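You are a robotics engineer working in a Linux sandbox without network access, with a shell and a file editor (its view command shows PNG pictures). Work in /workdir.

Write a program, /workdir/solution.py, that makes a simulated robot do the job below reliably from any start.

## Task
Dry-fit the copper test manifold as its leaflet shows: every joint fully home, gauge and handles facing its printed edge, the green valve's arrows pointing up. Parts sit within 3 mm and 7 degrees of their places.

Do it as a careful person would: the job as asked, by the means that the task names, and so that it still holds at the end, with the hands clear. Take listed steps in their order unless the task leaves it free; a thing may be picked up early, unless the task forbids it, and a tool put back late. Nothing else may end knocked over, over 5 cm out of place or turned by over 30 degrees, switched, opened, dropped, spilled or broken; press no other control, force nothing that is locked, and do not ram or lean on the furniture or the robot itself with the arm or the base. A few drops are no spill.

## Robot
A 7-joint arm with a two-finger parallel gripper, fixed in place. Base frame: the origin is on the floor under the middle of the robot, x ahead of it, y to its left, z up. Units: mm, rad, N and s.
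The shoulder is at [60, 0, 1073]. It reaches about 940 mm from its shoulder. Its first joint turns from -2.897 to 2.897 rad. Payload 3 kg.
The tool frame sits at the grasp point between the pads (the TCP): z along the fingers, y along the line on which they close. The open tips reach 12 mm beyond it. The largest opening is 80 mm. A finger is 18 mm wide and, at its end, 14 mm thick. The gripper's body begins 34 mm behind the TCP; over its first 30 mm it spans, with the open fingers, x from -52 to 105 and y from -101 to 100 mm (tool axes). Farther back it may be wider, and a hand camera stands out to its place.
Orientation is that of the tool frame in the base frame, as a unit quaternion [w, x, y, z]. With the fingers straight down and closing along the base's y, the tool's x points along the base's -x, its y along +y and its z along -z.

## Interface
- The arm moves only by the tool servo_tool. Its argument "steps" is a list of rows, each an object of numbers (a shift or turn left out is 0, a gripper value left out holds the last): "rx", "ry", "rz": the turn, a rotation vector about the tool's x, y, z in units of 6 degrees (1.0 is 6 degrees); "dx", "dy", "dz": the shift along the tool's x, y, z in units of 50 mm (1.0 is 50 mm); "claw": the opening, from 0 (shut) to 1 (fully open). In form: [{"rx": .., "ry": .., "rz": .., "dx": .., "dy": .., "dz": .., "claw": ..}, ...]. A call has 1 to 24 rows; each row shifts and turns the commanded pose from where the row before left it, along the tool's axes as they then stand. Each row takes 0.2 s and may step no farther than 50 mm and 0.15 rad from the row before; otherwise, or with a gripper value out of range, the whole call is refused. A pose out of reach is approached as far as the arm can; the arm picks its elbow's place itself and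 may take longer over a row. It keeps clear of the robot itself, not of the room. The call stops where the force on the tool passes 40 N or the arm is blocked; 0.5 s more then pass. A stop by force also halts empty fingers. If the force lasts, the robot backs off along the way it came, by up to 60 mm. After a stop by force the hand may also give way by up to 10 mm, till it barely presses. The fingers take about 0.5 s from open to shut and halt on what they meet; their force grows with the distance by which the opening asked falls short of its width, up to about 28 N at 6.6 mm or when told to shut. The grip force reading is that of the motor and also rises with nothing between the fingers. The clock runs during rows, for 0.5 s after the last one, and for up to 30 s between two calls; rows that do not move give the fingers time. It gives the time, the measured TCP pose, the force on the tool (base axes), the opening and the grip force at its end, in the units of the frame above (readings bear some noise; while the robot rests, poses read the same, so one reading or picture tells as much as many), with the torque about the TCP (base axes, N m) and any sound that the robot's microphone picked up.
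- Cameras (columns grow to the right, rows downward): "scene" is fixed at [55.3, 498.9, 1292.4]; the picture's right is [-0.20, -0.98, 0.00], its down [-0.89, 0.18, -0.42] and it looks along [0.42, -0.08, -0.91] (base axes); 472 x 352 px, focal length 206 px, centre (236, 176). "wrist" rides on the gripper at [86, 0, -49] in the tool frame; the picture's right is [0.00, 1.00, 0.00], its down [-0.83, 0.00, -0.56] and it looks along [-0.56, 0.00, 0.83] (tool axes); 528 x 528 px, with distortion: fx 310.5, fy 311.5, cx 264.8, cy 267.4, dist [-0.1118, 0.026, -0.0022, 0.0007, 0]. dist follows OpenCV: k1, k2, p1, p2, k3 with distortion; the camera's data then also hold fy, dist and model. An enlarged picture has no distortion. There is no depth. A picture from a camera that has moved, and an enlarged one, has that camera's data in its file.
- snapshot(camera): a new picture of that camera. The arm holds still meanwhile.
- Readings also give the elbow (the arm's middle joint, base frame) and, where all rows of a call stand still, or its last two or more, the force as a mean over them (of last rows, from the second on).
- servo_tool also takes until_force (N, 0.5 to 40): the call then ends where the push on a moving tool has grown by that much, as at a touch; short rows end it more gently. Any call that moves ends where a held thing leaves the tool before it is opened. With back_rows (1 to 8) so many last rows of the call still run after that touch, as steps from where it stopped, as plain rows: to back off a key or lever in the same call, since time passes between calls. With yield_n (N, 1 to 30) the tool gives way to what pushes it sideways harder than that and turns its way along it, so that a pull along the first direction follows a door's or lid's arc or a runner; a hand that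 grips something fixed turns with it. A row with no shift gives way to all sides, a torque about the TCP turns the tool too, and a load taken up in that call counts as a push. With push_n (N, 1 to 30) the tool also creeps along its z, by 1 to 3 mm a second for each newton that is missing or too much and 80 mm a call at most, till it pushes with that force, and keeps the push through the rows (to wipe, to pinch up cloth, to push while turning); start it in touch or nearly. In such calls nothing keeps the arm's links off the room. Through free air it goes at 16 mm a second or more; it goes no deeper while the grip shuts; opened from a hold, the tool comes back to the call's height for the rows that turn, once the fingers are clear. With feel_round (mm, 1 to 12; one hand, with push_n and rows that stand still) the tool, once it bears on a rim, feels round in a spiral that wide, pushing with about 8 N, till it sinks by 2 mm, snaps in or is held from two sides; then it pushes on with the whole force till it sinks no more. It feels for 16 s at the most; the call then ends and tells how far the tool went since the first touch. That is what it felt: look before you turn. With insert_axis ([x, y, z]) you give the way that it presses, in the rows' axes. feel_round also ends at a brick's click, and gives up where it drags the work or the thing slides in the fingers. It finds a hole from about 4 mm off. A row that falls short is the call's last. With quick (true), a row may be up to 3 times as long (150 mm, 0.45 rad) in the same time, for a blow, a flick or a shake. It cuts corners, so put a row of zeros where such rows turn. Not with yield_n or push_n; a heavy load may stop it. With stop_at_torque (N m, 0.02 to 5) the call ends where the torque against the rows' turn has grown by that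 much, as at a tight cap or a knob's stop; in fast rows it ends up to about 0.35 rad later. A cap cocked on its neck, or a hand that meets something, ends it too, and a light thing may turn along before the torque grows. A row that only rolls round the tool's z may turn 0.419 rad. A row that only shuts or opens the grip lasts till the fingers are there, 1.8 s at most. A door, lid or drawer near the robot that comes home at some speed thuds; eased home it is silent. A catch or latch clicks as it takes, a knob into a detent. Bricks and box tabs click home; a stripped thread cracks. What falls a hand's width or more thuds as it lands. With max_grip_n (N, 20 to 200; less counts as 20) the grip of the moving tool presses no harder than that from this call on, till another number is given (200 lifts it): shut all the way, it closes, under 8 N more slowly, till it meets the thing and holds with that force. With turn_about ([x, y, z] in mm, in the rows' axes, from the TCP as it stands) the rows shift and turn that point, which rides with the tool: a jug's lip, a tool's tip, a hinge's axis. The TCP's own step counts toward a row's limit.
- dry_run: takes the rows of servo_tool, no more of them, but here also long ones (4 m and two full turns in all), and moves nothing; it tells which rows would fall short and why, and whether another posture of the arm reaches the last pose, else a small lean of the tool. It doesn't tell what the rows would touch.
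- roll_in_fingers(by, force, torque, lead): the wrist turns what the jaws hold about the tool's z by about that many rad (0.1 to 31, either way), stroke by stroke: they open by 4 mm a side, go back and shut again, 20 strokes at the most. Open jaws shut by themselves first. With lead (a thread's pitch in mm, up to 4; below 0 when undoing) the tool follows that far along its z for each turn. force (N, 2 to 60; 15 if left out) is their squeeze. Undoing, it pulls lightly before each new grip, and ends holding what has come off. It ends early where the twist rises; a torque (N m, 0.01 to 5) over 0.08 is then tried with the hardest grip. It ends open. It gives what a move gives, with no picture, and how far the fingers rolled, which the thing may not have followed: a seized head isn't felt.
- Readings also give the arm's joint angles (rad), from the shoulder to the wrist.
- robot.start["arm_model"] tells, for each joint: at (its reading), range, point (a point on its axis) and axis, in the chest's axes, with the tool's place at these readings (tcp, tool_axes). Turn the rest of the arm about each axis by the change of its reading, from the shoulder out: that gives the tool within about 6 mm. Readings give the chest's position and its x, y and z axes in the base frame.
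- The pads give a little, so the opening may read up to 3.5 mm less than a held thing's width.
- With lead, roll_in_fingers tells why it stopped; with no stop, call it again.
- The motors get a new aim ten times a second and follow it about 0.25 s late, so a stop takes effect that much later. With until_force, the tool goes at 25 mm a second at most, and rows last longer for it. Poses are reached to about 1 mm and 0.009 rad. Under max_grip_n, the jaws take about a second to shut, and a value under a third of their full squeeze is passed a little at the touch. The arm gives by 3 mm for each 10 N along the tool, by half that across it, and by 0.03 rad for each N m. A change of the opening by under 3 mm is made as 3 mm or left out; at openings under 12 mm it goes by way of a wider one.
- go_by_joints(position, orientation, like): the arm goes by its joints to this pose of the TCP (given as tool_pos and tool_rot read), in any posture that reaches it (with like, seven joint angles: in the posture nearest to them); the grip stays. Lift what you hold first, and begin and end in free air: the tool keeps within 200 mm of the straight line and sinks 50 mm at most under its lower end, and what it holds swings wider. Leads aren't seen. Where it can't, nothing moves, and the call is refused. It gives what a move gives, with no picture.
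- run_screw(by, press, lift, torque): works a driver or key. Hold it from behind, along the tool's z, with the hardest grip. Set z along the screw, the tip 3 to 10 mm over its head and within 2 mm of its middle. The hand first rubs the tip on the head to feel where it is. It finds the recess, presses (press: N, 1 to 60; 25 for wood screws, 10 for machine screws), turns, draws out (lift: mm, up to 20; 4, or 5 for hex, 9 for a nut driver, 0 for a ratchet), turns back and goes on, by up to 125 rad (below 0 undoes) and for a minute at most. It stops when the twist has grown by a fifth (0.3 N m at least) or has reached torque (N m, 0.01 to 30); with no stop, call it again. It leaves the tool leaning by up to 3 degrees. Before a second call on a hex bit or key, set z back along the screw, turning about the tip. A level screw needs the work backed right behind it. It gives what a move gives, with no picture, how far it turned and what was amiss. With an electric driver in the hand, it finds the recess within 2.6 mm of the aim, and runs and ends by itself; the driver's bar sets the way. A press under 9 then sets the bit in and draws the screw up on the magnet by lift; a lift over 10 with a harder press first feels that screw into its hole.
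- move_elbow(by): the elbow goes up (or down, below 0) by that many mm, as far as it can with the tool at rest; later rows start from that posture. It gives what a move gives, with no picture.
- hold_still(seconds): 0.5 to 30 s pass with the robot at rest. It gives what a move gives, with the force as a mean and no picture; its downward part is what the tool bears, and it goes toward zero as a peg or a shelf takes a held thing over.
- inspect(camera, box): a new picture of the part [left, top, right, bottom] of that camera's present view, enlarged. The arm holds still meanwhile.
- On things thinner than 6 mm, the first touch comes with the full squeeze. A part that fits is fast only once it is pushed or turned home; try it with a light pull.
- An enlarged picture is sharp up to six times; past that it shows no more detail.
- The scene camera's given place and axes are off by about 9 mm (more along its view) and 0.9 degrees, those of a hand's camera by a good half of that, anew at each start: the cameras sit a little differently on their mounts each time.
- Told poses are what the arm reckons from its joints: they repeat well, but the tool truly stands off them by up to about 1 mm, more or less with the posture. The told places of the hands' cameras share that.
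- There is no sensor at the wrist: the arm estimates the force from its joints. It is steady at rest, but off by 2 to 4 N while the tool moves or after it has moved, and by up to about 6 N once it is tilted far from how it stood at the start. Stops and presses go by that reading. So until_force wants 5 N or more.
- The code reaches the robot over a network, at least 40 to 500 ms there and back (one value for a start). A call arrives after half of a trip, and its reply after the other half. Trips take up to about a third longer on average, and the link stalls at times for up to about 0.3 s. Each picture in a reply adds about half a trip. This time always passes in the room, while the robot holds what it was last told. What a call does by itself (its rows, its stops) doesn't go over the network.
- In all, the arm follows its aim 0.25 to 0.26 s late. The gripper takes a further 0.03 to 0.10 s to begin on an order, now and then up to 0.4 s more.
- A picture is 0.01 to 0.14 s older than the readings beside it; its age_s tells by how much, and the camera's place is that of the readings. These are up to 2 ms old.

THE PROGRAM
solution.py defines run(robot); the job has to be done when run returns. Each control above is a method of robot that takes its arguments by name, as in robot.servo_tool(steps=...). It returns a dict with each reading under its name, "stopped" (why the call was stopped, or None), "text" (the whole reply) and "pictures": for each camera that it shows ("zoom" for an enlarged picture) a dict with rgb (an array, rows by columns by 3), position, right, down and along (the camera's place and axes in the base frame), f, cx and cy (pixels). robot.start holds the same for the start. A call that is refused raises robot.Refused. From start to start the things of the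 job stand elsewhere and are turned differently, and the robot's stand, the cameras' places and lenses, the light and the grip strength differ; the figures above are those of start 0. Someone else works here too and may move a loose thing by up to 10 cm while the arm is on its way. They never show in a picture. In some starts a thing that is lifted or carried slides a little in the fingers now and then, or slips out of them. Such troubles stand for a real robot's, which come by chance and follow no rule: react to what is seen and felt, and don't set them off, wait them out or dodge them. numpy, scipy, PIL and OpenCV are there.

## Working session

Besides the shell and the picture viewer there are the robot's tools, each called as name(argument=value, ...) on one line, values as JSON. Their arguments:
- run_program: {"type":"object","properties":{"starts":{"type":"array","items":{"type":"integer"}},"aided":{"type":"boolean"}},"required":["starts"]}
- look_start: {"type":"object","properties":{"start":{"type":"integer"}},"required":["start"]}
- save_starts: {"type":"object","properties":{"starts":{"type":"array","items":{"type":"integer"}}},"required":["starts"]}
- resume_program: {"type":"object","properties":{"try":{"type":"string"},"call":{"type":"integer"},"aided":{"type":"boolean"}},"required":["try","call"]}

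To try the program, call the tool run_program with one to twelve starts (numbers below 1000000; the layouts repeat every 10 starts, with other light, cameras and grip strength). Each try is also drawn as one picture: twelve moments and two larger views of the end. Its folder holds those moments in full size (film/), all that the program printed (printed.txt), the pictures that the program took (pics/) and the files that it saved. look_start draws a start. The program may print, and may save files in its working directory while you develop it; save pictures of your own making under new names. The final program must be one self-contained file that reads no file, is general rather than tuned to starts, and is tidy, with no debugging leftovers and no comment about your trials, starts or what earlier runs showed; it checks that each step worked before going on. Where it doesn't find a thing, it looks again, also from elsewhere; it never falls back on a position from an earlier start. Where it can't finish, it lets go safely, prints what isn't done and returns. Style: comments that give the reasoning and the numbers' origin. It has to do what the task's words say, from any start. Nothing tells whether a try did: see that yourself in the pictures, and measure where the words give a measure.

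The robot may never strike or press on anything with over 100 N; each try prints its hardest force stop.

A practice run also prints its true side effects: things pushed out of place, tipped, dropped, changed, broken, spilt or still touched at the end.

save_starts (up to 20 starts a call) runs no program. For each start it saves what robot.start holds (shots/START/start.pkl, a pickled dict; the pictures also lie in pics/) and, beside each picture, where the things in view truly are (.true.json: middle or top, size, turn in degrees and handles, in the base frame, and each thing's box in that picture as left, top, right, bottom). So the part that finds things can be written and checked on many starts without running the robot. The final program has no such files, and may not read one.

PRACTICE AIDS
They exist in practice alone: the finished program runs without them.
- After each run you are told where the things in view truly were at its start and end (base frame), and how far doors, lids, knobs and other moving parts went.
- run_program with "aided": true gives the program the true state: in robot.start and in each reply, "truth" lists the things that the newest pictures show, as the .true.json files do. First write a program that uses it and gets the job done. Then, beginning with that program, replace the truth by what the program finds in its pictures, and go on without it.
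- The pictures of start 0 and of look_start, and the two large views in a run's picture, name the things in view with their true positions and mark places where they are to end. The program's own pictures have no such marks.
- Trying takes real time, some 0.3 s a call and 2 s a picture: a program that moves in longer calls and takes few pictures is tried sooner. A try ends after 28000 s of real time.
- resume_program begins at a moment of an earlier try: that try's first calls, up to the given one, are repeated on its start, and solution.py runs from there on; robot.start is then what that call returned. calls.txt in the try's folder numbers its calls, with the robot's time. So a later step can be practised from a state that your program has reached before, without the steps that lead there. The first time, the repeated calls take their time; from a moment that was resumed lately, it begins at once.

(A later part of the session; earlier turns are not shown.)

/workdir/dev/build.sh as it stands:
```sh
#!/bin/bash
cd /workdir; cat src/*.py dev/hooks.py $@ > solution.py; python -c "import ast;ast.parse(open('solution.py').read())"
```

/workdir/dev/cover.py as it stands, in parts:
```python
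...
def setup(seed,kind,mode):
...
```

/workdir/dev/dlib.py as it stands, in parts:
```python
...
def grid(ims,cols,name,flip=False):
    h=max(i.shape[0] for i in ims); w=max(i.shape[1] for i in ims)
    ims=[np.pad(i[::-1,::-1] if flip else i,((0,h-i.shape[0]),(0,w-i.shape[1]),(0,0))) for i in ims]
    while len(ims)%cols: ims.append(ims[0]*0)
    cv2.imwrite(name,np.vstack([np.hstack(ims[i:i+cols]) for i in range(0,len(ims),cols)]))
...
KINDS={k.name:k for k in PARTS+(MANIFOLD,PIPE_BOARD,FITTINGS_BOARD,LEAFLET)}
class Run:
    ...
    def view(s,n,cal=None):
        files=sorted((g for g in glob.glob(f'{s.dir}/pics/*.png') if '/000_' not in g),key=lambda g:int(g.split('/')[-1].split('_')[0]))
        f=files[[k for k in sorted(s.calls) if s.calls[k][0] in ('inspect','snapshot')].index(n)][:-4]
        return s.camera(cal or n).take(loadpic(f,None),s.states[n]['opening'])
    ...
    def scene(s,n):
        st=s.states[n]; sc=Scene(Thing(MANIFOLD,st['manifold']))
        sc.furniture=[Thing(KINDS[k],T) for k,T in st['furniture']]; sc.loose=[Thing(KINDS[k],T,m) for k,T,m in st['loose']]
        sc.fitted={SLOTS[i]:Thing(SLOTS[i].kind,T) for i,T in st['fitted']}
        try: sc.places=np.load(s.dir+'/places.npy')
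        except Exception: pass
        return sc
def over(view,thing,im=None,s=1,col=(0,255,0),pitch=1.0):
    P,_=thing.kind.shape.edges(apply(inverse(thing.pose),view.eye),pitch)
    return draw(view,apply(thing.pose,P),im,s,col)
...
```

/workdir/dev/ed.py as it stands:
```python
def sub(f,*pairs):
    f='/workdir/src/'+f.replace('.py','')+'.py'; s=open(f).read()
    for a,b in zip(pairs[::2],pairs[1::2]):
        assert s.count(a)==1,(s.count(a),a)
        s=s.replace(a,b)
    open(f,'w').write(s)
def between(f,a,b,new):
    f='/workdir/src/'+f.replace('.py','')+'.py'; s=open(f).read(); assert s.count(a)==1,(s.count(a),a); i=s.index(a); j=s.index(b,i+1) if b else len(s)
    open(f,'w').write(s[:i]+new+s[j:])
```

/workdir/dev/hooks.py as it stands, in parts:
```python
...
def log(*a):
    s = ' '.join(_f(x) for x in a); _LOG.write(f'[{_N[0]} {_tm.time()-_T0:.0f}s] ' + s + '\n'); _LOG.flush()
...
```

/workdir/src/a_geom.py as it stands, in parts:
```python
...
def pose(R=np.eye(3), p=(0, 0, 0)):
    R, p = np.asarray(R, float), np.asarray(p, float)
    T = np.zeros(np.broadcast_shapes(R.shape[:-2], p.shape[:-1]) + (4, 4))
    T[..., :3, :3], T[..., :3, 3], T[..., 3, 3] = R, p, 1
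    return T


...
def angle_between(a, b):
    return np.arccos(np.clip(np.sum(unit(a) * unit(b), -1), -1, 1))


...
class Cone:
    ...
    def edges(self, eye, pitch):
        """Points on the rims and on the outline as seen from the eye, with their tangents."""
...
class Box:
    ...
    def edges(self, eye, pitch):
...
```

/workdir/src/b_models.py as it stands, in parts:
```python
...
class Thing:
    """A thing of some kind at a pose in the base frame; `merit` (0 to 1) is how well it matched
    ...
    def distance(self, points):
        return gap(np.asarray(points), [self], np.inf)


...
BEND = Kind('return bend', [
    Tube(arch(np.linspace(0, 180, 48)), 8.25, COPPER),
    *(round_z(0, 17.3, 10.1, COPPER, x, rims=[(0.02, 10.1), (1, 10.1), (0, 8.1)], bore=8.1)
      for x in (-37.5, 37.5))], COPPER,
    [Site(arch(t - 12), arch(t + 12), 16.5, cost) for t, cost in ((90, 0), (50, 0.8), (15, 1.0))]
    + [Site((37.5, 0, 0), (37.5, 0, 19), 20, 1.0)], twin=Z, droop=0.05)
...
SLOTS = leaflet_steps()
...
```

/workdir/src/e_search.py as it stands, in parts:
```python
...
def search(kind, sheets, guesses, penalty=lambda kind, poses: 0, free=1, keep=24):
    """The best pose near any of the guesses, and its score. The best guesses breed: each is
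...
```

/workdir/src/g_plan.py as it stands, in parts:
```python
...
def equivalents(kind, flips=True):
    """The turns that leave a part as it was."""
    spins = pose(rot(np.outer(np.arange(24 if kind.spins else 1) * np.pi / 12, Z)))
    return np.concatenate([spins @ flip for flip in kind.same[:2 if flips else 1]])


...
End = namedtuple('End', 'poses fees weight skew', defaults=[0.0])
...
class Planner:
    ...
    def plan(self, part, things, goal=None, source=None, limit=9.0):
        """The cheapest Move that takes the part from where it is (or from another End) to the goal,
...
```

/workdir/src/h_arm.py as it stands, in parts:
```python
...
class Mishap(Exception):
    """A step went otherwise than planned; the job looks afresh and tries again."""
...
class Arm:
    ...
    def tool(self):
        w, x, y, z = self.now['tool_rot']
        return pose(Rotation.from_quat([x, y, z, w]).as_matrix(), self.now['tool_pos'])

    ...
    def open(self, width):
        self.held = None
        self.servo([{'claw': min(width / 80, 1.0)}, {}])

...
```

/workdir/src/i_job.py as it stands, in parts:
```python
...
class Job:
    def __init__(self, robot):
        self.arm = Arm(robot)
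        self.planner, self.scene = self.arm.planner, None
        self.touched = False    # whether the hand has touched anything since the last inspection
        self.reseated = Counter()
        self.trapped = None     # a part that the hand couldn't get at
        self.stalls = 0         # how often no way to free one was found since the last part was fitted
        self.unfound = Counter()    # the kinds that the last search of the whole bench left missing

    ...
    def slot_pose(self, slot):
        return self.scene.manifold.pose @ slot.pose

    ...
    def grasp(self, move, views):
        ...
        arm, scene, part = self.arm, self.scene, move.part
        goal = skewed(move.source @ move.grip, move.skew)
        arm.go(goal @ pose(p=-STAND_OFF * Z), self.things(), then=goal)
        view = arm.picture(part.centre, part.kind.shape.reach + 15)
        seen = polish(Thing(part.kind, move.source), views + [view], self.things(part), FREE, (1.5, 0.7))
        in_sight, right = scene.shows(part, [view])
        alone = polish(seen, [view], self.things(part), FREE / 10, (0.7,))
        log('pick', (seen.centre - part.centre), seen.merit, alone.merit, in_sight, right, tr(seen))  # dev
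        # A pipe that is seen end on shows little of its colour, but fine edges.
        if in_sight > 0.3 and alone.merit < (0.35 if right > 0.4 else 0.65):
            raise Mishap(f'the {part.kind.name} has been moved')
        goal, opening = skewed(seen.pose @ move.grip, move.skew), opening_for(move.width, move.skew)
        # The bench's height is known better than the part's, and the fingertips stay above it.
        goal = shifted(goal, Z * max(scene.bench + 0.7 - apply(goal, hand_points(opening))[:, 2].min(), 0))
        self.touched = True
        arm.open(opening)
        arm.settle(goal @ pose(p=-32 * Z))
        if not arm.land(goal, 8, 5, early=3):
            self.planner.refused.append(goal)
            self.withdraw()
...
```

```bash
cd /workdir; grep "examine\|aside\|nudge\|MISHAP\|move\|early" runs/042_start131/log.txt | sed 's/((.*//' | cut -c1-150; bash dev/build.sh; cp -r src dev/bak/src_042
```

```text
[4 69s] examine long riser [100.  89.  19.] ()
[12 78s] MISHAP the long riser is not where it was seen 
[16 83s] examine long riser [ 75.   0. 115.] 
[16 83s] move True 0.00 16.00 0 [ -0.  -0. 142.] lean (0 0)
[44 105s] examine short riser [-189.   56.    8.] 
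[44 138s] aside long riser the long riser over socket 4
[60 157s] nudge short riser [29.7  -4.22  0.  ] [  1.37 775.23 867.43   0.06  -0.01   2.27] True
[93 187s] examine short riser [-164.   52.    7.] 
[93 210s] aside long riser the long riser over socket 4
[109 229s] nudge short riser [-30.     0.19   0.  ] [  1.35 725.43 872.82  -0.2    0.07  -0.49] True
[142 258s] examine short riser [-211.   53.    8.] 
[142 291s] aside long riser the long riser over socket 4
[159 315s] nudge short riser [ 0.1 30.   0. ] [  1.41 726.55 875.4   -0.06  -0.06   3.18] True
[190 343s] examine short riser [-208.   78.    8.] 
[190 514s] aside long riser the long riser over socket 4
[204 535s] nudge short riser [185.    -0.71   0.  ] [  1.35 768.6  870.31   0.32  -0.21   2.37] True
[236 562s] examine short riser [-30.  79.   9.] ()
[245 572s] MISHAP the short riser is not where it was seen 
[249 576s] examine short riser [-146.   64.    9.] 
[249 775s] aside long riser the long riser over socket 4
[265 800s] nudge short riser [114.98   1.92   0.  ] [  1.32 750.98 875.74   0.15   0.03   2.93] True
[297 835s] examine short riser [-37.  68.   8.] 
[297 854s] aside hose tail the hose tail over socket 2
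[301 861s] move False 0.53 22.00 0 [-0. -0. 30.] lean (3 0)
[331 885s] examine short riser [-37.  58.   8.] 
[331 905s] aside short riser the short riser over socket 5
[335 913s] move False 0.16 16.00 0 [-0. -0. 44.] lean (1 0)
[365 944s] examine short riser [-37.  58.   8.] 
[365 964s] aside check valve the check valve over socket 3
[369 972s] move False 0.54 26.00 0 [-7. -0. 33.] lean (11 11)
[398 999s] examine short riser [-38.  58.   8.] 
[398 1023s] aside wheel valve the wheel valve over socket 2
[402 1031s] move False 0.69 21.00 0 [-0. -0. 59.] lean (2 3)
[426 1052s] examine short riser [-38.  58.   8.] 
[426 1075s] aside long riser the long riser over socket 4
[430 1085s] move False 0.03 16.00 0 [ -0.  -0. 142.] lean (0 0)
[452 1102s] examine short riser [-38.  58.   8.] 
[452 1107s] move False 5.81 50.00 0 [-8. 25.  6.] lean (4 26)
[476 1128s] examine long riser [ 170. -130.   73.] 
[476 1129s] move True 0.03 16.00 0 [ -0.  -0. 142.] lean (0 0)
[501 1151s] examine wheel valve [-170. -220.   27.] 
[501 1151s] move True 0.63 21.00 0 [-0. -0. 59.] lean (3 0)
[528 1176s] examine check valve [ 150. -210.   29.] 
[528 1177s] move True 0.41 26.00 0 [-7. -0. 33.] lean (11 11)
[556 1200s] examine short riser [  50. -129.    7.] 
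[556 1201s] move True 4.80 16.00 0 [-39.  -0.   8.] lean (0 90)
[588 1225s] examine hose tail [-130. -160.   26.] 
[588 1226s] move True 0.53 22.00 0 [-0. -0. 30.] lean (0 0)
[617 1248s] examine short riser [ -21. -200.   25.] 
[617 1249s] move True 0.07 16.00 0 [-0. -0. 44.] lean (0 0)
[648 1273s] examine silencer [197. 120.  25.] 
[648 1274s] move True 1.32 24.00 0 [11. -0. 26.] lean (23 23)
[695 1308s] examine gauge [163.  66.  40.] 
[695 1308s] move True 1.40 50.00 0 [ -6. -21.  51.] lean (25 25)
[746 1345s] examine return bend [-446.  -73.   33.] 
[746 1345s] move True 0.39 16.50 0 [-19.  -0.  52.] lean (22 22)
```

run_program(starts=[135,136,137,138,139], aided=true)

```text
start 135: the program ran to its end; ended at 1270 s after 616 calls; force stops 0; side effects: none; picture: runs/043_start135/film.png
truly, at the start (base frame, mm): short copper riser middle [114.0, 431.0, 755.0], turned 151.0 degrees; blue ball cock middle [602.0, 275.0, 778.0], turned -134.0 degrees; short copper riser middle [388.0, 598.0, 755.0], turned 110.0 degrees; manifold gauge middle [720.0, 318.0, 770.0], turned 11.0 degrees; medium copper riser middle [274.0, 648.0, 785.0], turned -38.0 degrees; wheel valve middle [395.0, 295.0, 757.0], turned 106.0 degrees; hose tail middle [242.0, 796.0, 755.0], turned 21.0 degrees; medium copper riser middle [231.0, 682.0, 785.0], turned -38.0 degrees; check valve middle [484.0, 263.0, 759.0], turned 81.0 degrees; short copper riser middle [105.0, 702.0, 738.0], turned -129.0 degrees; return bend middle [355.0, 472.0, 782.0], turned -55.0 degrees; long copper riser middle [187.0, 716.0, 821.0], turned -38.0 degrees; short copper riser middle [257.0, 335.0, 755.0], turned 136.0 degrees; blue ball cock middle [296.0, 261.0, 760.0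], turned 27.0 degrees; short copper riser middle [298.0, 394.0, 755.0], turned -158.0 degrees; air silencer middle [550.0, 314.0, 774.0], turned -137.0 degrees
truly, at the end (base frame, mm): short copper riser middle [522.0, 339.0, 871.0], turned 15.0 degrees; blue ball cock middle [304.0, 545.0, 834.0], turned -44.0 degrees; manifold gauge middle [310.0, 551.0, 918.0], turned -45.0 degrees; wheel valve middle [346.0, 481.0, 856.0], turned -45.0 degrees; hose tail middle [362.0, 496.0, 892.0], turned -175.0 degrees; medium copper riser middle [417.0, 446.0, 809.0], turned -86.0 degrees; check valve middle [417.0, 446.0, 858.0], turned 53.0 degrees; short copper riser middle [417.0, 445.0, 894.0], turned -116.0 degrees; return bend middle [443.0, 419.0, 934.0], turned 135.0 degrees; long copper riser middle [470.0, 393.0, 845.0], turned -47.0 degrees; short copper riser middle [310.0, 551.0, 871.0], turned 151.0 degrees; blue ball cock middle [516.0, 333.0, 834.0], turned -44.0 degrees; air silencer middle [522.0, 338.0, 903.0], turned 92.0 degrees; fittings board middle [605.0, 165.0, 747.0], turned -39.0 degrees; manifold leaflet middle [567.0, 665.0, 863.0], turned -47.0 degrees
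The manifold is dry-fitted and checked.
fitted 16 calls 616 real 772 cpu 189

start 136: the program ran to its end; ended at 1034 s after 561 calls; force stops 0; side effects: none; picture: runs/043_start136/film.png
truly, at the start (base frame, mm): blue ball cock middle [199.0, 365.0, 760.0], turned -72.0 degrees; short copper riser middle [92.0, 511.0, 755.0], turned -60.0 degrees; manifold gauge middle [604.0, 222.0, 788.0], turned 69.0 degrees; wheel valve middle [538.0, 60.0, 757.0], turned -14.0 degrees; check valve middle [269.0, 273.0, 759.0], turned -120.0 degrees; short copper riser middle [280.0, 383.0, 755.0], turned 26.0 degrees; return bend middle [45.0, 568.0, 763.0], turned -163.0 degrees; long copper riser middle [162.0, 835.0, 821.0], turned -51.0 degrees; blue ball cock middle [408.0, 285.0, 760.0], turned -23.0 degrees; air silencer middle [319.0, 345.0, 755.0], turned -72.0 degrees; fittings board middle [530.0, 248.0, 747.0], turned -45.0 degrees
truly, at the end (base frame, mm): short copper riser middle [451.0, 410.0, 871.0], turned 87.0 degrees; blue ball cock middle [446.0, 404.0, 834.0], turned -45.0 degrees; short copper riser middle [238.0, 622.0, 871.0], turned -32.0 degrees; manifold gauge middle [238.0, 622.0, 918.0], turned -46.0 degrees; medium copper riser middle [293.0, 569.0, 810.0], turned 16.0 degrees; wheel valve middle [275.0, 552.0, 856.0], turned -45.0 degrees; hose tail middle [291.0, 567.0, 892.0], turned 134.0 degrees; medium copper riser middle [346.0, 516.0, 809.0], turned -74.0 degrees; check valve middle [346.0, 516.0, 858.0], turned 34.0 degrees; short copper riser middle [240.0, 622.0, 797.0], turned 33.0 degrees; return bend middle [373.0, 490.0, 934.0], turned -45.0 degrees; long copper riser middle [399.0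, 463.0, 845.0], turned -93.0 degrees; short copper riser middle [452.0, 410.0, 797.0], turned 14.0 degrees; blue ball cock middle [233.0, 616.0, 834.0], turned -45.0 degrees; short copper riser middle [346.0, 516.0, 894.0], turned -73.0 degrees; air silencer middle [451.0, 410.0, 903.0], turned -30.0 degrees
The manifold is dry-fitted and checked.
fitted 16 calls 561 real 683 cpu 176

start 137: the program ran to its end; ended at 1294 s after 703 calls; force stops 0; side effects: none; picture: runs/043_start137/film.png
truly, at the start (base frame, mm): short copper riser middle [536.0, 628.0, 755.0], turned -76.0 degrees; blue ball cock middle [567.0, 28.0, 760.0], turned 8.0 degrees; short copper riser middle [435.0, 545.0, 755.0], turned 12.0 degrees; manifold gauge middle [506.0, -66.0, 788.0], turned 91.0 degrees; medium copper riser middle [695.0, 480.0, 785.0], turned -90.0 degrees; wheel valve middle [745.0, 55.0, 757.0], turned 13.0 degrees; hose tail middle [545.0, 426.0, 755.0], turned 143.0 degrees; medium copper riser middle [695.0, 535.0, 785.0], turned -90.0 degrees; check valve middle [721.0, 154.0, 759.0], turned -31.0 degrees; short copper riser middle [676.0, 324.0, 774.0], turned 37.0 degrees; return bend middle [447.0, 308.0, 763.0], turned 167.0 degrees; long copper riser middle [695.0, 590.0, 821.0], turned -90.0 degrees; short copper riser middle [628.0, 314.0, 774.0], turned 178.0 degrees; blue ball cock middle [428.0, 144.0, 760.0], turned 72.0 degrees; short copper riser middle [749.0, 547.0, 755.0], turned 165.0 degrees; air silencer middle [513.0, -152.0, 773.0], turned 112.0 degrees
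truly, at the end (base frame, mm): blue ball cock middle [650.0, 370.0, 834.0], turned -90.0 degrees; short copper riser middle [659.0, 370.0, 871.0], turned 54.0 degrees; manifold gauge middle [658.0, 370.0, 918.0], turned -90.0 degrees; medium copper riser middle [660.0, 295.0, 810.0], turned -3.0 degrees; wheel valve middle [635.0, 295.0, 856.0], turned -90.0 degrees; hose tail middle [657.0, 295.0, 892.0], turned 51.0 degrees; medium copper riser middle [660.0, 220.0, 809.0], turned -42.0 degrees; check valve middle [660.0, 220.0, 858.0], turned -20.0 degrees; return bend middle [660.0, 182.0, 934.0], turned -90.0 degrees; long copper riser middle [660.0, 145.0, 845.0], turned 174.0 degrees; blue ball cock middle [650.0, 70.0, 834.0], turned -90.0 degrees; short copper riser middle [660.0, 220.0, 894.0], turned -59.0 degrees; air silencer middle [658.0, 70.0, 903.0], turned -16.0 degrees; manifold leaflet middle [922.0, 122.0, 863.0], turned -97.0 degrees; fittings board middle [624.0, -107.0, 747.0], turned -86.0 degrees
Set back: the short riser has been moved.
Set back: the short riser has been moved.
Set back: the short riser has been moved.
Set back: the short riser has been moved.
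Set back: the short riser has been moved.
Set back: the short riser has been moved.
Set back: the short riser has been moved.
Set back: the short riser has been moved.
Set back: the short riser has been moved.
Set back: the short riser has been moved.
The manifold is dry-fitted and checked.
fitted 16 calls 703 real 802 cpu 205

start 138: the program ran to its end; ended at 1240 s after 641 calls; force stops 0; side effects: none; picture: runs/043_start138/film.png
truly, at the start (base frame, mm): short copper riser middle [742.0, 381.0, 755.0], turned -142.0 degrees; blue ball cock middle [538.0, -258.0, 778.0], turned 99.0 degrees; short copper riser middle [704.0, 348.0, 755.0], turned -133.0 degrees; manifold gauge middle [499.0, -32.0, 770.0], turned -155.0 degrees; medium copper riser middle [645.0, 380.0, 785.0], turned -90.0 degrees; wheel valve middle [697.0, -159.0, 775.0], turned -83.0 degrees; hose tail middle [410.0, 201.0, 755.0], turned -166.0 degrees; medium copper riser middle [645.0, 435.0, 785.0], turned -90.0 degrees; check valve middle [631.0, -320.0, 743.0], turned -152.0 degrees; short copper riser middle [375.0, 286.0, 755.0], turned 49.0 degrees; return bend middle [456.0, 272.0, 763.0], turned -137.0 degrees; long copper riser middle [645.0, 490.0, 821.0], turned -90.0 degrees; short copper riser middle [485.0, 534.0, 755.0], turned -52.0 degrees; blue ball cock middle [364.0, -154.0, 760.0], turned 48.0 degrees; short copper riser middle [528.0, 549.0, 738.0], turned 0.0 degrees; air silencer middle [435.0, -332.0, 755.0], turned 5.0 degrees
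truly, at the end (base frame, mm): short copper riser middle [610.0, -30.0, 797.0], turned 31.0 degrees; blue ball cock middle [601.0, 270.0, 834.0], turned -91.0 degrees; short copper riser middle [610.0, 270.0, 797.0], turned 7.0 degrees; manifold gauge middle [609.0, 270.0, 918.0], turned -90.0 degrees; medium copper riser middle [609.0, 195.0, 810.0], turned -107.0 degrees; wheel valve middle [585.0, 195.0, 856.0], turned -90.0 degrees; hose tail middle [607.0, 195.0, 892.0], turned -90.0 degrees; medium copper riser middle [610.0, 120.0, 809.0], turned -135.0 degrees; check valve middle [610.0, 120.0, 858.0], turned -169.0 degrees; short copper riser middle [609.0, -30.0, 871.0], turned 153.0 degrees; return bend middle [610.0, 83.0, 934.0], turned -90.0 degrees; long copper riser middle [610.0, 45.0, 845.0], turned -50.0 degrees; short copper riser middle [609.0, 270.0, 871.0], turned 173.0 degrees; blue ball cock middle [601.0, -30.0, 834.0], turned -91.0 degrees; short copper riser middle [610.0, 120.0, 894.0], turned -112.0 degrees; air silencer middle [609.0, -30.0, 903.0], turned -129.0 degrees
Set back: the fingers did not close on the check valve as planned.
Set back: the check valve is not where it was seen.
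The manifold is dry-fitted and checked.
fitted 16 calls 641 real 788 cpu 205

start 139: the program ran to its end; ended at 1291 s after 651 calls; force stops 0; side effects: none; picture: runs/043_start139/film.png
truly, at the start (base frame, mm): short copper riser middle [534.0, 316.0, 774.0], turned 162.0 degrees; blue ball cock middle [390.0, 45.0, 760.0], turned -158.0 degrees; short copper riser middle [403.0, 177.0, 755.0], turned -33.0 degrees; manifold gauge middle [602.0, -24.0, 789.0], turned 124.0 degrees; medium copper riser middle [577.0, 360.0, 785.0], turned -82.0 degrees; wheel valve middle [319.0, -121.0, 757.0], turned 157.0 degrees; hose tail middle [341.0, 358.0, 755.0], turned 13.0 degrees; medium copper riser middle [569.0, 414.0, 785.0], turned -82.0 degrees; check valve middle [469.0, -26.0, 759.0], turned -2.0 degrees; short copper riser middle [313.0, 401.0, 755.0], turned -2.0 degrees; return bend middle [471.0, 587.0, 763.0], turned 149.0 degrees; long copper riser middle [561.0, 469.0, 821.0], turned -82.0 degrees; short copper riser middle [527.0, 32.0, 774.0], turned 89.0 degrees; blue ball cock middle [478.0, -330.0, 760.0], turned 95.0 degrees; short copper riser middle [591.0, 551.0, 755.0], turned -118.0 degrees; air silencer middle [685.0, 73.0, 755.0], turned -89.0 degrees
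truly, at the end (base frame, mm): blue ball cock middle [551.0, 270.0, 834.0], turned -90.0 degrees; short copper riser middle [560.0, 270.0, 871.0], turned 107.0 degrees; manifold gauge middle [560.0, 270.0, 918.0], turned -90.0 degrees; medium copper riser middle [559.0, 195.0, 810.0], turned 96.0 degrees; wheel valve middle [535.0, 194.0, 856.0], turned -89.0 degrees; hose tail middle [557.0, 194.0, 892.0], turned 117.0 degrees; medium copper riser middle [560.0, 120.0, 809.0], turned -140.0 degrees; check valve middle [560.0, 120.0, 858.0], turned -101.0 degrees; return bend middle [560.0, 83.0, 934.0], turned 90.0 degrees; long copper riser middle [560.0, 45.0, 845.0], turned -129.0 degrees; blue ball cock middle [551.0, -30.0, 834.0], turned -89.0 degrees; short copper riser middle [560.0, 120.0, 894.0], turned -82.0 degrees; air silencer middle [558.0, -30.0, 903.0], turned -49.0 degrees; manifold leaflet middle [825.0, 109.0, 863.0], turned -88.0 degrees; fittings board middle [500.0, -200.0, 747.0], turned -90.0 degrees
The manifold is dry-fitted and checked.
fitted 16 calls 651 real 758 cpu 170
```

```bash
cd /workdir; grep -B3 "MISHAP" runs/043_start137/log.txt | grep -v "^--\|MISHAP" | cut -c1-190 | head -34; echo; grep -B5 -A9 "MISHAP the fingers" runs/043_start138/log.txt | cut -c1-220
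```

```text
[212 373s] examine short riser [-327.   89.   25.] ((short riser [-327.   90.   25.] 0.83 (((short 632 0.83)) 2.00 0.90) T:[-0.7 -0.3  0.5] yaw - tilt 0/0))
[212 373s] move False 3.04 16.00 0 [-27.  -0.  46.] lean (34 34)
[216 377s] pick [-0.11 -0.11  0.06] 0.78 0.62 1.00 0.20 T:[-0.6 -0.2  0.5] yaw - tilt 0/0
[221 382s] examine short riser [-327.   90.   25.] ((short riser [-327.   90.   25.] 0.81 (((short 614 0.87)) 2.00 0.89) T:[-1.  -0.2  0.5] yaw - tilt 0/0))
[221 382s] move False 2.99 16.00 0 [-20.  -0.  45.] lean (34 34)
[224 385s] pick [-0.12 -0.04  0.03] 0.83 0.62 1.00 0.24 T:[-0.9 -0.2  0.5] yaw - tilt 0/1
[229 390s] examine short riser [-327.   90.   25.] ((short riser [-327.   89.   25.] 0.84 (((short 637 0.83)) 2.00 0.88) T:[-0.5 -0.3  0.3] yaw - tilt 0/0))
[229 391s] move False 2.83 16.00 0 [-20.  -0.  45.] lean (33 34)
[232 393s] pick [-0.12 -0.11  0.42] 0.80 0.62 1.00 0.21 T:[-0.4 -0.2 -0.1] yaw - tilt 0/0
[238 399s] examine short riser [-327.   89.   25.] ((short riser [-327.   89.   25.] 0.85 (((short 616 0.83)) 2.00 0.92) T:[-0.4 -0.2  0.3] yaw - tilt 0/0))
[238 399s] move False 3.06 16.00 0 [-20.  -0.  45.] lean (34 34)
[241 402s] pick [-0.12 -0.09  0.36] 0.81 0.62 1.00 0.12 T:[-0.3 -0.1 -0. ] yaw - tilt 0/0
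[245 407s] examine short riser [-327.   89.   25.] ((short riser [-327.   90.   25.] 0.85 (((short 658 0.84)) 2.00 0.92) T:[-0.9 -0.4  0.5] yaw - tilt 0/0))
[245 407s] move False 3.19 16.00 0 [-20.  -0.  45.] lean (34 34)
[248 409s] pick [-0.08 -0.1   0.07] 0.75 0.45 1.00 0.14 T:[-0.8 -0.3  0.4] yaw - tilt 0/0
[252 413s] examine short riser [-327.   90.   25.] ((short riser [-327.   90.   25.] 0.82 (((short 659 0.83)) 2.00 0.89) T:[-0.9 -0.6  0.6] yaw - tilt 0/0))
[252 414s] move False 3.01 16.00 0 [-20.  -0.  45.] lean (34 34)
[255 417s] pick [-0.04 -0.02 -0.09] 0.77 0.61 1.00 0.15 T:[-0.9 -0.6  0.7] yaw - tilt 0/0
[260 423s] examine short riser [-327.   90.   25.] ((short riser [-327.   90.   25.] 0.85 (((short 629 0.84)) 2.00 0.88) T:[-0.6 -0.4  0.5] yaw - tilt 0/0))
[260 425s] move False 2.84 16.00 0 [-20.  -0.  45.] lean (34 34)
[264 427s] pick [-0.07 -0.08  0.07] 0.81 0.64 1.00 0.15 T:[-0.6 -0.3  0.4] yaw - tilt 0/0
[269 432s] examine short riser [-327.   90.   25.] ((short riser [-327.   90.   25.] 0.86 (((short 631 0.85)) 2.00 0.91) T:[-1.  -0.3  0.5] yaw - tilt 0/0))
[269 432s] move False 3.00 16.00 0 [-20.  -0.  45.] lean (34 34)
[272 434s] pick [-0.35 -0.15  0.36] 0.82 0.64 1.00 0.12 T:[-0.7 -0.1  0.1] yaw - tilt 0/1
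[277 440s] examine short riser [-327.   90.   25.] ((short riser [-327.   89.   25.] 0.86 (((short 614 0.85)) 2.00 0.88) T:[-0.3 -0.4  0.5] yaw - tilt 0/0))
[277 440s] move False 2.90 16.00 0 [-20.  -0.  45.] lean (34 34)
[280 442s] pick [-0.04 -0.02 -0.03] 0.82 0.62 1.00 0.21 T:[-0.2 -0.4  0.5] yaw - tilt 0/0
[285 449s] examine short riser [-327.   89.   25.] ((short riser [-326.   90.   25.] 0.85 (((short 644 0.82)) 2.00 0.93) T:[-0.7  0.2  0.4] yaw - tilt 0/0))
[285 450s] move False 3.04 16.00 0 [-27.  -0.  46.] lean (33 34)
[288 453s] pick [-0.39 -0.16  0.48] 0.80 0.64 1.00 0.21 T:[-0.3  0.4 -0.1] yaw - tilt 0/1

[283 424s] examine check valve [440.  21.  13.] ((check valve [441.  22.  13.] 0.84 (((check 862 0.88)) 2.00 0.79) T:[ 0.2  0.4 -0.2] yaw - tilt 90/90))
[283 424s] arrows [22  7  9 13 17 20 23 26 30 33 37 40 44 47 51 53 52 39 36 27 24 24 24 24 24 24 24 24 24 24 23 17 19] 701.49
[283 435s] move False 3.86 21.00 0 [-51.  -0.  27.] lean (23 68)
[285 438s] pick [ 0.01 -0.04  0.05] 0.84 0.86 1.00 0.87 T:[ 0.2  0.4 -0.3] yaw - tilt 90/90
[289 440s] grip 0.00 21.00 [-0.01  0.85  0.26]
[292 441s] MISHAP the fingers did not close on the check valve as planned 
[292 441s] ===== the check valve over socket 3 580.90
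[296 444s] examine check valve [441.  22.  13.] ()
[305 469s] search_near ((check valve [439. 121.  13.] 0.76) (hose tail [608. -12.  15.] 0.52))
[305 469s] MISHAP the check valve is not where it was seen 
[305 469s] ===== the check valve over socket 3 608.50
[309 476s] examine check valve [439. 121.  13.] ((check valve [439. 122.  13.] 0.85 (((check 858 0.86)) 2.00 0.80) T:[0.8 0.1 0.2] yaw - tilt 90/90))
[309 476s] arrows [14 20 23 23 23 23 23 23 23 23 23 23 23 24 27 48 56 54 51 48 44 41 37 34 30 27 23 19 16 12  8  3  2] 618.82
[309 491s] move False 0.80 26.00 0 [-29.  -0.   8.] lean (0 0)
[311 494s] pick [-0.09 -0.04  0.07] 0.86 0.89 1.00 0.75 T:[0.8 0.1 0.1] yaw - tilt 90/90
```

```bash
cd /workdir/dev; export OMP_NUM_THREADS=1 OPENBLAS_NUM_THREADS=1; cat > e1.py <<'E'
from ed import *
sub('i_job', '''        # A pipe that is seen end on shows little of its colour, but fine edges.
        if in_sight > 0.3 and alone.merit < (0.35 if right > 0.4 else 0.65):
            raise Mishap(f'the {part.kind.name} has been moved')
''', '''        # A pipe that is seen end on shows little of its colour, but fine edges. If the part was missed
        # here before and then found in the same place, it's the view that is poor, and less is asked.
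        doubts = sum(np.linalg.norm(place - part.centre) < 3 for place in self.missed)
        if in_sight > 0.3 and alone.merit < (0.35 if right > 0.4 else 0.65) * 0.6 ** doubts:
            self.missed.append(part.centre)
            raise Mishap(f'the {part.kind.name} seems to have been moved')
''', '''        self.reseated = Counter()
''', '''        self.reseated = Counter()   # how often the part in each slot was put right
        self.missed = []        # where the last look before a grip didn't show the part
''')
E
python e1.py; bash build.sh; cd ..; for r in runs/04[03]_start*; do echo $r $(grep -c "=====" $r/log.txt) $(grep "=====" $r/log.txt | sed 's/.*===== //; s/ [0-9.]*$//' | sort | uniq -c | sort -rn | head -1); done; grep -B12 -A14 "would not go home" runs/040_start133/log.txt | cut -c1-170
```

```text
runs/040_start130 43 6 the short riser over socket 1
runs/040_start131 62 26 the ball cock over socket 1
runs/040_start132 43 7 the short riser over socket 1
runs/040_start133 54 7 the wheel valve over socket 2
runs/040_start134 41 5 the short riser over socket 1
runs/043_start135 43 6 the short riser over socket 1
runs/043_start136 40 4 the short riser over socket 5
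runs/043_start137 52 14 the ball cock over socket 1
runs/043_start138 44 5 the check valve over socket 3
runs/043_start139 42 6 the short riser over socket 1
[500 888s]     T:[ 1.2 -0.1 -0.5] yaw - tilt 2/0
[500 889s] joint [ 3.69 -1.86] 0.51 [-72.56   1.15]
[503 891s] touch 19.75 (3.20 0.80 1.40)
[504 904s] round 15.36 [-0.38  5.03] None
[506 906s] load [-0.87 -0.   -0.6 ] [ 0.27 -7.23 -0.33] 0.80 0.93
[506 906s]     T:[ 3.1 -2.2 -0.2] yaw - tilt 16/8
[506 906s] joint [ 2.93 -1.83] 0.57 [-72.59   0.39]
[508 908s] load [-0.9  -0.05  0.42] [ 0.03 -0.26 -0.03] 0.92 0.94
[508 908s]     T:[ 2.  -1.3 -1.4] yaw - tilt 8/1
[508 908s] joint [ 2.71 -1.53] 0.50 [-73.08   0.21]
[511 911s] touch 20.22 (2.40 0.60 0.50)
[512 924s] round 14.92 [3.9  3.93] None
[513 925s] MISHAP the hose tail over socket 2 would not go home 
[513 925s] ===== the wheel valve over socket 2 1163.10
[518 935s] load [-0.36  0.24  1.15] [  0.02 -17.98  -0.03] 0.24 0.97
[518 935s]     T:[ 1.7 -0.2  1. ] yaw - tilt 27/28
[518 935s] MISHAP the hose tail has swivelled in the fingers, so its place is chosen anew 
[518 935s] ===== the wheel valve over socket 2 1177.40
[520 941s] load [0.06 0.14 0.12] [ 0.1  -0.18 -0.05] 0.98 0.98
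[520 941s]     T:[-0.1 -0.6 -0. ] yaw - tilt 1/0
[522 944s] put [0.06 0.94 0.44]
[525 946s] ===== the wheel valve over socket 2 1193.80
[531 954s]    options (1168.74 1163.92) (0.81 0.80)
[531 954s] verify the wheel valve over socket 2 [ 0.8  -0.68 -0.27] [-0.1  -2.13] -0.95 0.81 0.64 T:[ 1.1 -0.6  1.3] yaw -0.1 tilt 2/2 T:[-0.6 -0.9  0.1] yaw -1.1 tilt 2/
[531 954s] ===== the hose tail over socket 2 1206.70
[537 963s] examine hose tail [-451. -220.   25.] ((hose tail [-450. -221.   25.] 0.92 (((hose  400 0.92) (hose  228 0.44)) 2.00 0.85) T:[-0.2  0.6  1.1] yaw - tilt 0/0))
[537 963s] move True 0.51 22.00 0 [-0. -0. 30.] lean (0 0)
```

```bash
cd /workdir; sed -n '/^\[47[0-9] /,/^\[503 /p' runs/040_start133/log.txt | cut -c1-190 | head -40; grep -B14 -A6 "would not go home" runs/037_start127/log.txt | cut -c1-170
```

```text
[474 843s]    options (205.70 250.51) (0.74 0.76)
[474 843s] verify the short riser over socket 5 [ 0.59 -0.15  0.12] [-0.04 -1.22] 0.00 0.76 0.81 T:[-0.1 -0.4  1. ] yaw - tilt 1/1 T:[-0.8 -0.9  1.1] yaw - tilt 1/0
[474 843s] ===== the hose tail over socket 2 1047.30
[479 851s] examine hose tail [-402. -182.   11.] ((hose tail [-402. -181.   11.] 0.70 (((hose  519 0.75) (hose  381 0.40)) 2.00 0.88) T:[-0.1 -0.3  0.2] yaw - tilt 84/83))
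[479 852s] move True 5.21 11.00 0 [36. -0. 34.] lean (30 56)
[481 856s] pick [-0.05 -0.26 -0.67] 0.79 0.87 1.00 0.84 T:[-0.1 -0.   0.9] yaw - tilt 84/84
[485 858s] grip 9.60 11.00 [-0.43 -0.17 -0.59]
[490 867s] load [-0.12  0.07  0.22] [-0.18 -0.34  0.28] 0.97 0.97
[490 867s]     T:[ 0.6 -0.2 -0.9] yaw - tilt 1/1
[490 867s] joint [ 2.72 -1.69] 0.52 [-72.93   0.23]
[492 869s] load [-0.06  0.05  0.29] [ 0.06 -0.34 -0.08] 0.97 0.97
[492 869s]     T:[-0.1 -0.4 -1.4] yaw - tilt 2/1
[492 869s] joint [ 3.87 -2.34] 0.52 [-72.05   1.32]
[495 872s] touch 20.20 (2.40 0.90 -1.20)
[496 884s] round 16.61 [3.52 4.73] None
[498 886s] load [-1.78 -0.19 -0.23] [ 0.35 -1.2  -0.48] 0.97 0.97
[498 886s]     T:[ 1.6 -0.6 -0.8] yaw - tilt 4/1
[498 886s] joint [ 3.57 -2.16] 0.55 [-72.3    1.04]
[500 888s] load [-0.3   0.03  0.6 ] [ 0.08 -0.65 -0.11] 0.97 0.97
[500 888s]     T:[ 1.2 -0.1 -0.5] yaw - tilt 2/0
[500 889s] joint [ 3.69 -1.86] 0.51 [-72.56   1.15]
[503 891s] touch 19.75 (3.20 0.80 1.40)
[509 913s] joint [-2.06  0.25] 0.85 [ 0.23 -2.04]
[512 915s] touch 17.39 (1.10 -0.70 2.10)
[513 928s] round 12.98 [5.38 2.62] None
[514 930s] push 10.20 (3.90 -1.40 4.90) [8.74 0.56]
[516 931s] load [-0.76 -0.28 -3.51] [-0.11  0.53  0.09] 0.91 0.91
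[516 931s]     T:[-3.7  0.6  0.1] yaw - tilt 15/0
[516 931s] joint [-1.54  0.12] 0.83 [ 0.37 -1.53]
[519 934s] touch 17.31 (-1.10 -0.50 2.20)
[520 949s] round 15.92 [ 4.96 -1.22] None
[522 951s] load [ 0.1  -0.2  -0.44] [-0.06  0.54  0.05] 0.98 0.98
[522 951s]     T:[-3.2  1.4  0.2] yaw - tilt 15/1
[522 951s] joint [-1.72  0.37] 0.84 [ 0.12 -1.7 ]
[525 954s] touch 17.37 (1.20 1.40 3.20)
[526 968s] round 16.50 [-0.11  5.51] None
[527 968s] MISHAP the short riser over socket 3 would not go home 
[527 968s] ===== the check valve over socket 3 1148.20
[532 976s] load [-0.2  -0.04  0.11] [ 0.15  0.18 -0.16] 0.98 0.98
[532 976s]     T:[-1.2 -1.2  2. ] yaw - tilt 57/46
[534 979s] put [ 0.38 -0.27 -6.81]
[537 980s] ===== the check valve over socket 3 1166.50
[543 986s]    options (837.02 864.92) (0.90 0.90)
```

```bash
cd /workdir; cat > dev/k5.py <<'E'
import re,glob,sys,numpy as np,collections
rows=[]
for f in sorted(glob.glob('/workdir/runs/0[34]*/log.txt')):
    if int(f.split('/')[3][:3])<33: continue
    slot=None; J=[]; lean=0
    for l in open(f):
        if '=====' in l: slot=re.sub(r' [\d.]+$','',l.split('===== ')[1].strip()); J=[]
        if '] move True' in l: lean=int(re.search(r'lean \((\d+) (\d+)',l).group(2))
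        if '] load ' in l: J=[]
        m=re.search(r'joint \[(.*?)\] ([\d.]+) \[(.*?)\]',l)
        if m: J.append((np.array(m.group(1).split(),float),float(m.group(2)),np.array(m.group(3).split(),float)))
        m=re.search(r'\] touch (-?[\d.]+)',l)
        if m: rows.append((f.split('/')[3],slot,lean,J,float(m.group(1))))
by=collections.defaultdict(list)
for r in rows: by[r[1]].append(r)
for s,R in by.items():
    J=[j for r in R for j in r[3]]
    print(f'{s:42s} n={len(R):3d} rim={sum(r[4]>5 for r in R):2d}', (f'shift med {np.median([np.linalg.norm(j[0]) for j in J]):.1f} max {np.max([np.linalg.norm(j[0]) for j in J]):.1f} merit p10 {np.percentile([j[1] for j in J],10):.2f}') if J else '')
for r in rows:
    if r[3] and (r[4]>5 or max(np.linalg.norm(j[0]) for j in r[3])>2.2): print(r[0],r[1][4:],r[2],[(round(float(np.linalg.norm(j[0])),1),j[1]) for j in r[3]],r[4])
E
python dev/k5.py
```

```text
the gauge over socket 1                    n= 30 rim= 1 shift med 0.4 max 1.0 merit p10 0.73
the return bend over socket 3 and 4        n= 29 rim= 0 shift med 0.3 max 2.2 merit p10 0.00
the short riser over socket 1              n= 56 rim=10 shift med 0.3 max 0.8 merit p10 0.70
the short riser over socket 5              n= 56 rim= 5 shift med 0.4 max 1.0 merit p10 0.67
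the medium riser over socket 2             n= 27 rim= 4 
the medium riser over socket 3             n= 28 rim= 9 
the long riser over socket 4               n= 32 rim= 3 
the ball cock over socket 1                n= 28 rim= 3 shift med 0.5 max 1.3 merit p10 0.76
the ball cock over socket 5                n= 28 rim= 0 shift med 0.3 max 1.2 merit p10 0.81
the wheel valve over socket 2              n= 30 rim= 1 shift med 0.7 max 1.5 merit p10 0.79
the check valve over socket 3              n= 30 rim= 0 shift med 0.6 max 1.5 merit p10 0.80
the hose tail over socket 2                n= 37 rim= 8 shift med 0.5 max 4.5 merit p10 0.51
the short riser over socket 3              n= 36 rim= 3 shift med 0.5 max 2.1 merit p10 0.83
the silencer over socket 5                 n= 27 rim= 1 shift med 0.5 max 1.2 merit p10 0.81
033_start94 gauge over socket 1 49 [(0.9, 0.82)] 18.69
034_start103 ball cock over socket 1 11 [(0.4, 0.88)] 10.2
034_start103 hose tail over socket 2 68 [(0.8, 0.94)] 14.9
034_start103 hose tail over socket 2 68 [(0.2, 0.97)] 10.35
035_start113 ball cock over socket 1 11 [(0.4, 0.87)] 18.61
035_start113 hose tail over socket 2 68 [(1.4, 0.38)] 18.84
035_start113 hose tail over socket 2 68 [(0.2, 0.28)] 24.66
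035_start113 hose tail over socket 2 68 [(0.9, 0.27)] 21.63
035_start113 wheel valve over socket 2 0 [(0.6, 0.22)] 26.02
035_start117 silencer over socket 5 11 [(0.2, 0.85)] 12.58
037_start127 short riser over socket 3 45 [(2.1, 0.85)] 17.39
037_start127 short riser over socket 3 45 [(1.5, 0.83)] 17.31
037_start127 short riser over socket 3 45 [(1.8, 0.84)] 17.37
039_start126 return bend over socket 3 and 4 11 [(2.2, 0.66), (0.0, 0.0)] -0.3
040_start133 ball cock over socket 1 11 [(1.3, 0.83)] 17.84
040_start133 hose tail over socket 2 56 [(4.5, 0.52)] 20.2
040_start133 hose tail over socket 2 56 [(4.1, 0.51)] 19.75
040_start133 hose tail over socket 2 56 [(3.1, 0.5)] 20.22
```

```bash
cd /workdir; sed -n '/^\[49[0-9] /,/^\[512 /p' runs/037_start127/log.txt | cut -c1-170 | tail -16; cd dev; export OMP_NUM_THREADS=1; cat > k6.py <<'E'
from dlib import *
ims=[]
for name,ns in (('037_start127',(507,509,522)),('040_start133',(492,))):
  r=Run(name)
  for n in ns:
    v=r.view(n); L=Thing(KINDS[r.states[n+1]['held'][0]],v.tool@r.states[n+1]['held'][1]); im=over(v,L)
    sc=r.scene(n)
    for t in sc.fitted.values():
        if t.distance(L.centre)<50: im=over(v,t,im,col=(255,0,255),pitch=2)
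    ims.append(cv2.resize(im,(480,480)))
grid(ims,4,'/workdir/view/a.png')
E
python k6.py
```

```text
[492 886s]    options (139.26 162.93) (0.69 0.70)
[492 886s] verify the hose tail over socket 2 [ 4.12 -3.03 -0.21] [-4.37 -0.85] 0.00 0.70 0.84 T:[-0.2  1.6 -0.3] yaw - tilt 2/4 T:[-3.7 -0.6 -0.6] yaw - tilt 2/0
[492 886s] ===== the short riser over socket 3 1038.00
[496 892s] examine short riser [-492. -234.    8.] ((short riser [-492. -234.    8.] 0.90 (((short 585 0.89)) 2.00 0.86) T:[-0.8 -0.4 -0.5] yaw - tilt 90/90))
[496 893s] move True 4.27 16.00 0 [28. -0. 40.] lean (45 45)
[498 896s] pick [-0.28  0.06 -0.12] 0.88 0.97 1.00 0.76 T:[-0.5 -0.5 -0.4] yaw - tilt 90/90
[502 898s] grip 15.00 16.00 [-0.32  0.03  0.  ]
[507 910s] load [-0.27  0.27  0.46] [-0.57 -0.53  0.58] 0.98 0.98
[507 910s]     T:[-1.5  1.2 -0.2] yaw - tilt 1/1
[507 910s] joint [-1.47  0.11] 0.87 [ 0.37 -1.46]
[509 912s] load [ 0.05 -0.01 -0.01] [-0.01 -0.19  0.02] 0.98 0.98
[509 912s]     T:[-1.5  0.7 -0. ] yaw - tilt 0/0
[509 913s] joint [-2.06  0.25] 0.85 [ 0.23 -2.04]
[512 915s] touch 17.39 (1.10 -0.70 2.10)
```

View /workdir/view/a.png

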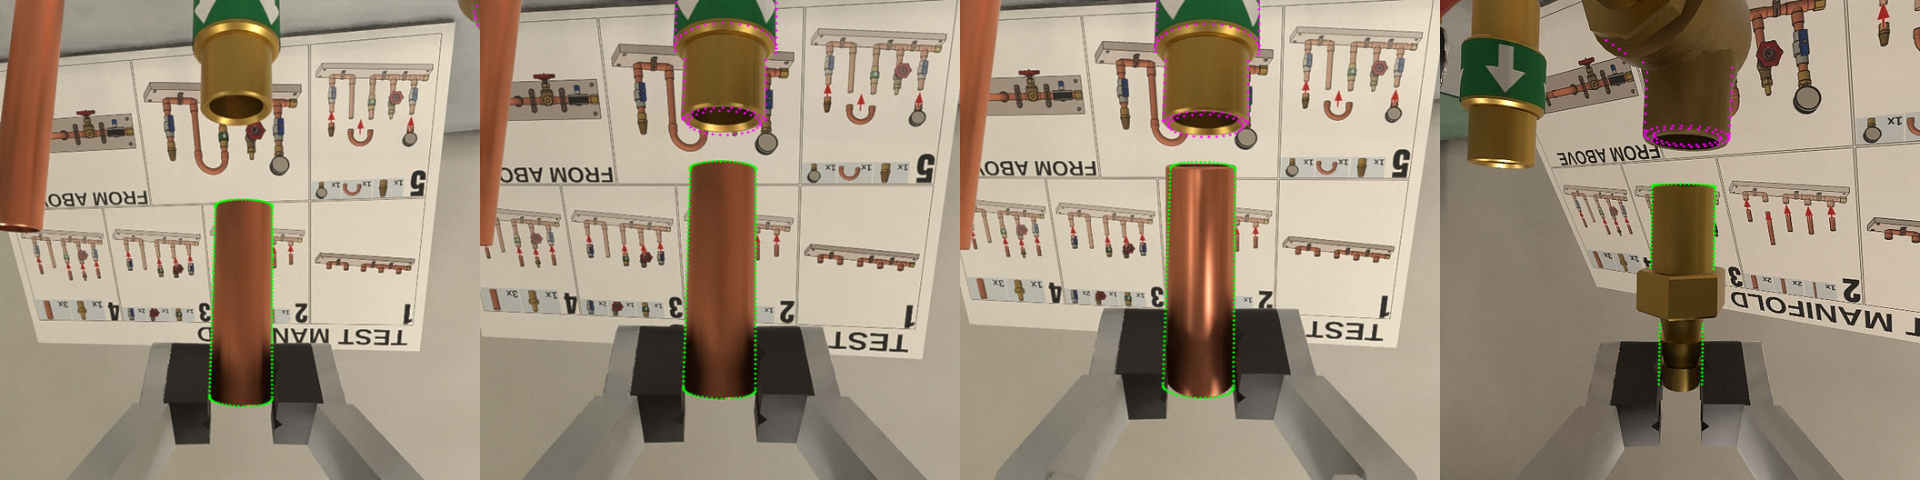

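```bash
cd /workdir/dev; export OMP_NUM_THREADS=1 OPENBLAS_NUM_THREADS=1; cat > k7.py <<'E'
from cover import *
def above(s): return [o for o in SLOTS if s in o.below or any(s in b.below or any(s in c.below for c in b.below) for b in o.below)]
for seed in (0,1,2,7):
    job,_=setup(seed,BEND,'stand'); sc=job.scene; sc.loose=[]; row=[]
    for s in SLOTS:
        out=[]
        for others in (SLOTS[:SLOTS.index(s)],[o for o in SLOTS if o is not s and o not in above(s)]):
            th=[sc.manifold,*sc.furniture]+[Thing(o.kind,job.slot_pose(o)) for o in others]
            g=Thing(s.kind,job.slot_pose(s)); m=job.planner.plan(g,th,source=End(g.pose@equivalents(s.kind,flips=s.kind is BEND),0.0,1.0))
            out.append(f'{m.cost:.1f}/{np.degrees(angle_between((m.source@m.grip)[:3,2],-Z)):.0f}' if m else '-')
        row.append(s.kind.name[:3]+str(s.columns[0])+' '+' '.join(out))
    print(seed,' | '.join(row),flush=True)
E
python k7.py
```

```text
0 sho1 0.0/0 0.6/11 | sho5 0.0/0 0.2/11 | med2 0.0/0 - | med3 0.0/0 0.8/0 | lon4 0.0/0 0.1/0 | bal1 0.1/0 0.7/0 | bal5 0.6/11 0.7/11 | whe2 0.6/0 1.6/11 | che3 0.3/0 0.3/0 | sho1 0.0/0 0.1/0 | sho5 0.1/0 0.2/11 | hos2 0.5/0 1.0/11 | sho3 0.0/0 0.0/0 | sil5 0.6/0 0.6/0 | gau1 0.0/0 0.0/0 | ret3 0.1/0 0.1/0
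1 sho1 0.0/0 0.6/11 | sho5 0.0/0 0.1/11 | med2 0.0/0 7.4/90 | med3 0.0/0 0.8/0 | lon4 0.0/0 0.1/0 | bal1 0.1/0 0.6/0 | bal5 0.7/0 0.7/11 | whe2 0.6/0 1.6/11 | che3 0.3/0 0.3/0 | sho1 0.0/0 0.1/0 | sho5 0.1/0 0.1/11 | hos2 0.5/0 1.0/11 | sho3 0.0/0 0.0/0 | sil5 0.6/0 0.6/0 | gau1 0.0/0 0.0/0 | ret3 0.1/0 0.1/0
2 sho1 0.0/0 0.5/23 | sho5 0.0/0 0.3/11 | med2 0.0/0 - | med3 0.0/0 0.8/0 | lon4 0.0/0 0.1/0 | bal1 0.1/0 0.7/0 | bal5 0.6/11 0.7/11 | whe2 0.6/0 1.6/11 | che3 0.3/11 0.3/0 | sho1 0.0/0 0.1/0 | sho5 0.1/0 0.2/11 | hos2 0.5/0 1.0/11 | sho3 0.0/0 0.0/0 | sil5 0.6/0 0.6/0 | gau1 0.0/0 0.0/0 | ret3 0.1/0 0.1/0
7 sho1 0.0/0 0.6/11 | sho5 0.0/0 0.2/11 | med2 0.0/0 7.5/90 | med3 0.0/0 0.8/0 | lon4 0.0/0 0.0/0 | bal1 0.1/0 0.6/0 | bal5 0.6/11 0.7/11 | whe2 0.6/0 1.6/11 | che3 0.3/0 0.3/0 | sho1 0.0/0 0.1/0 | sho5 0.1/0 0.2/11 | hos2 0.5/0 1.0/11 | sho3 0.0/0 0.0/0 | sil5 0.6/0 0.6/0 | gau1 0.0/0 0.0/0 | ret3 0.1/0 0.1/0
```

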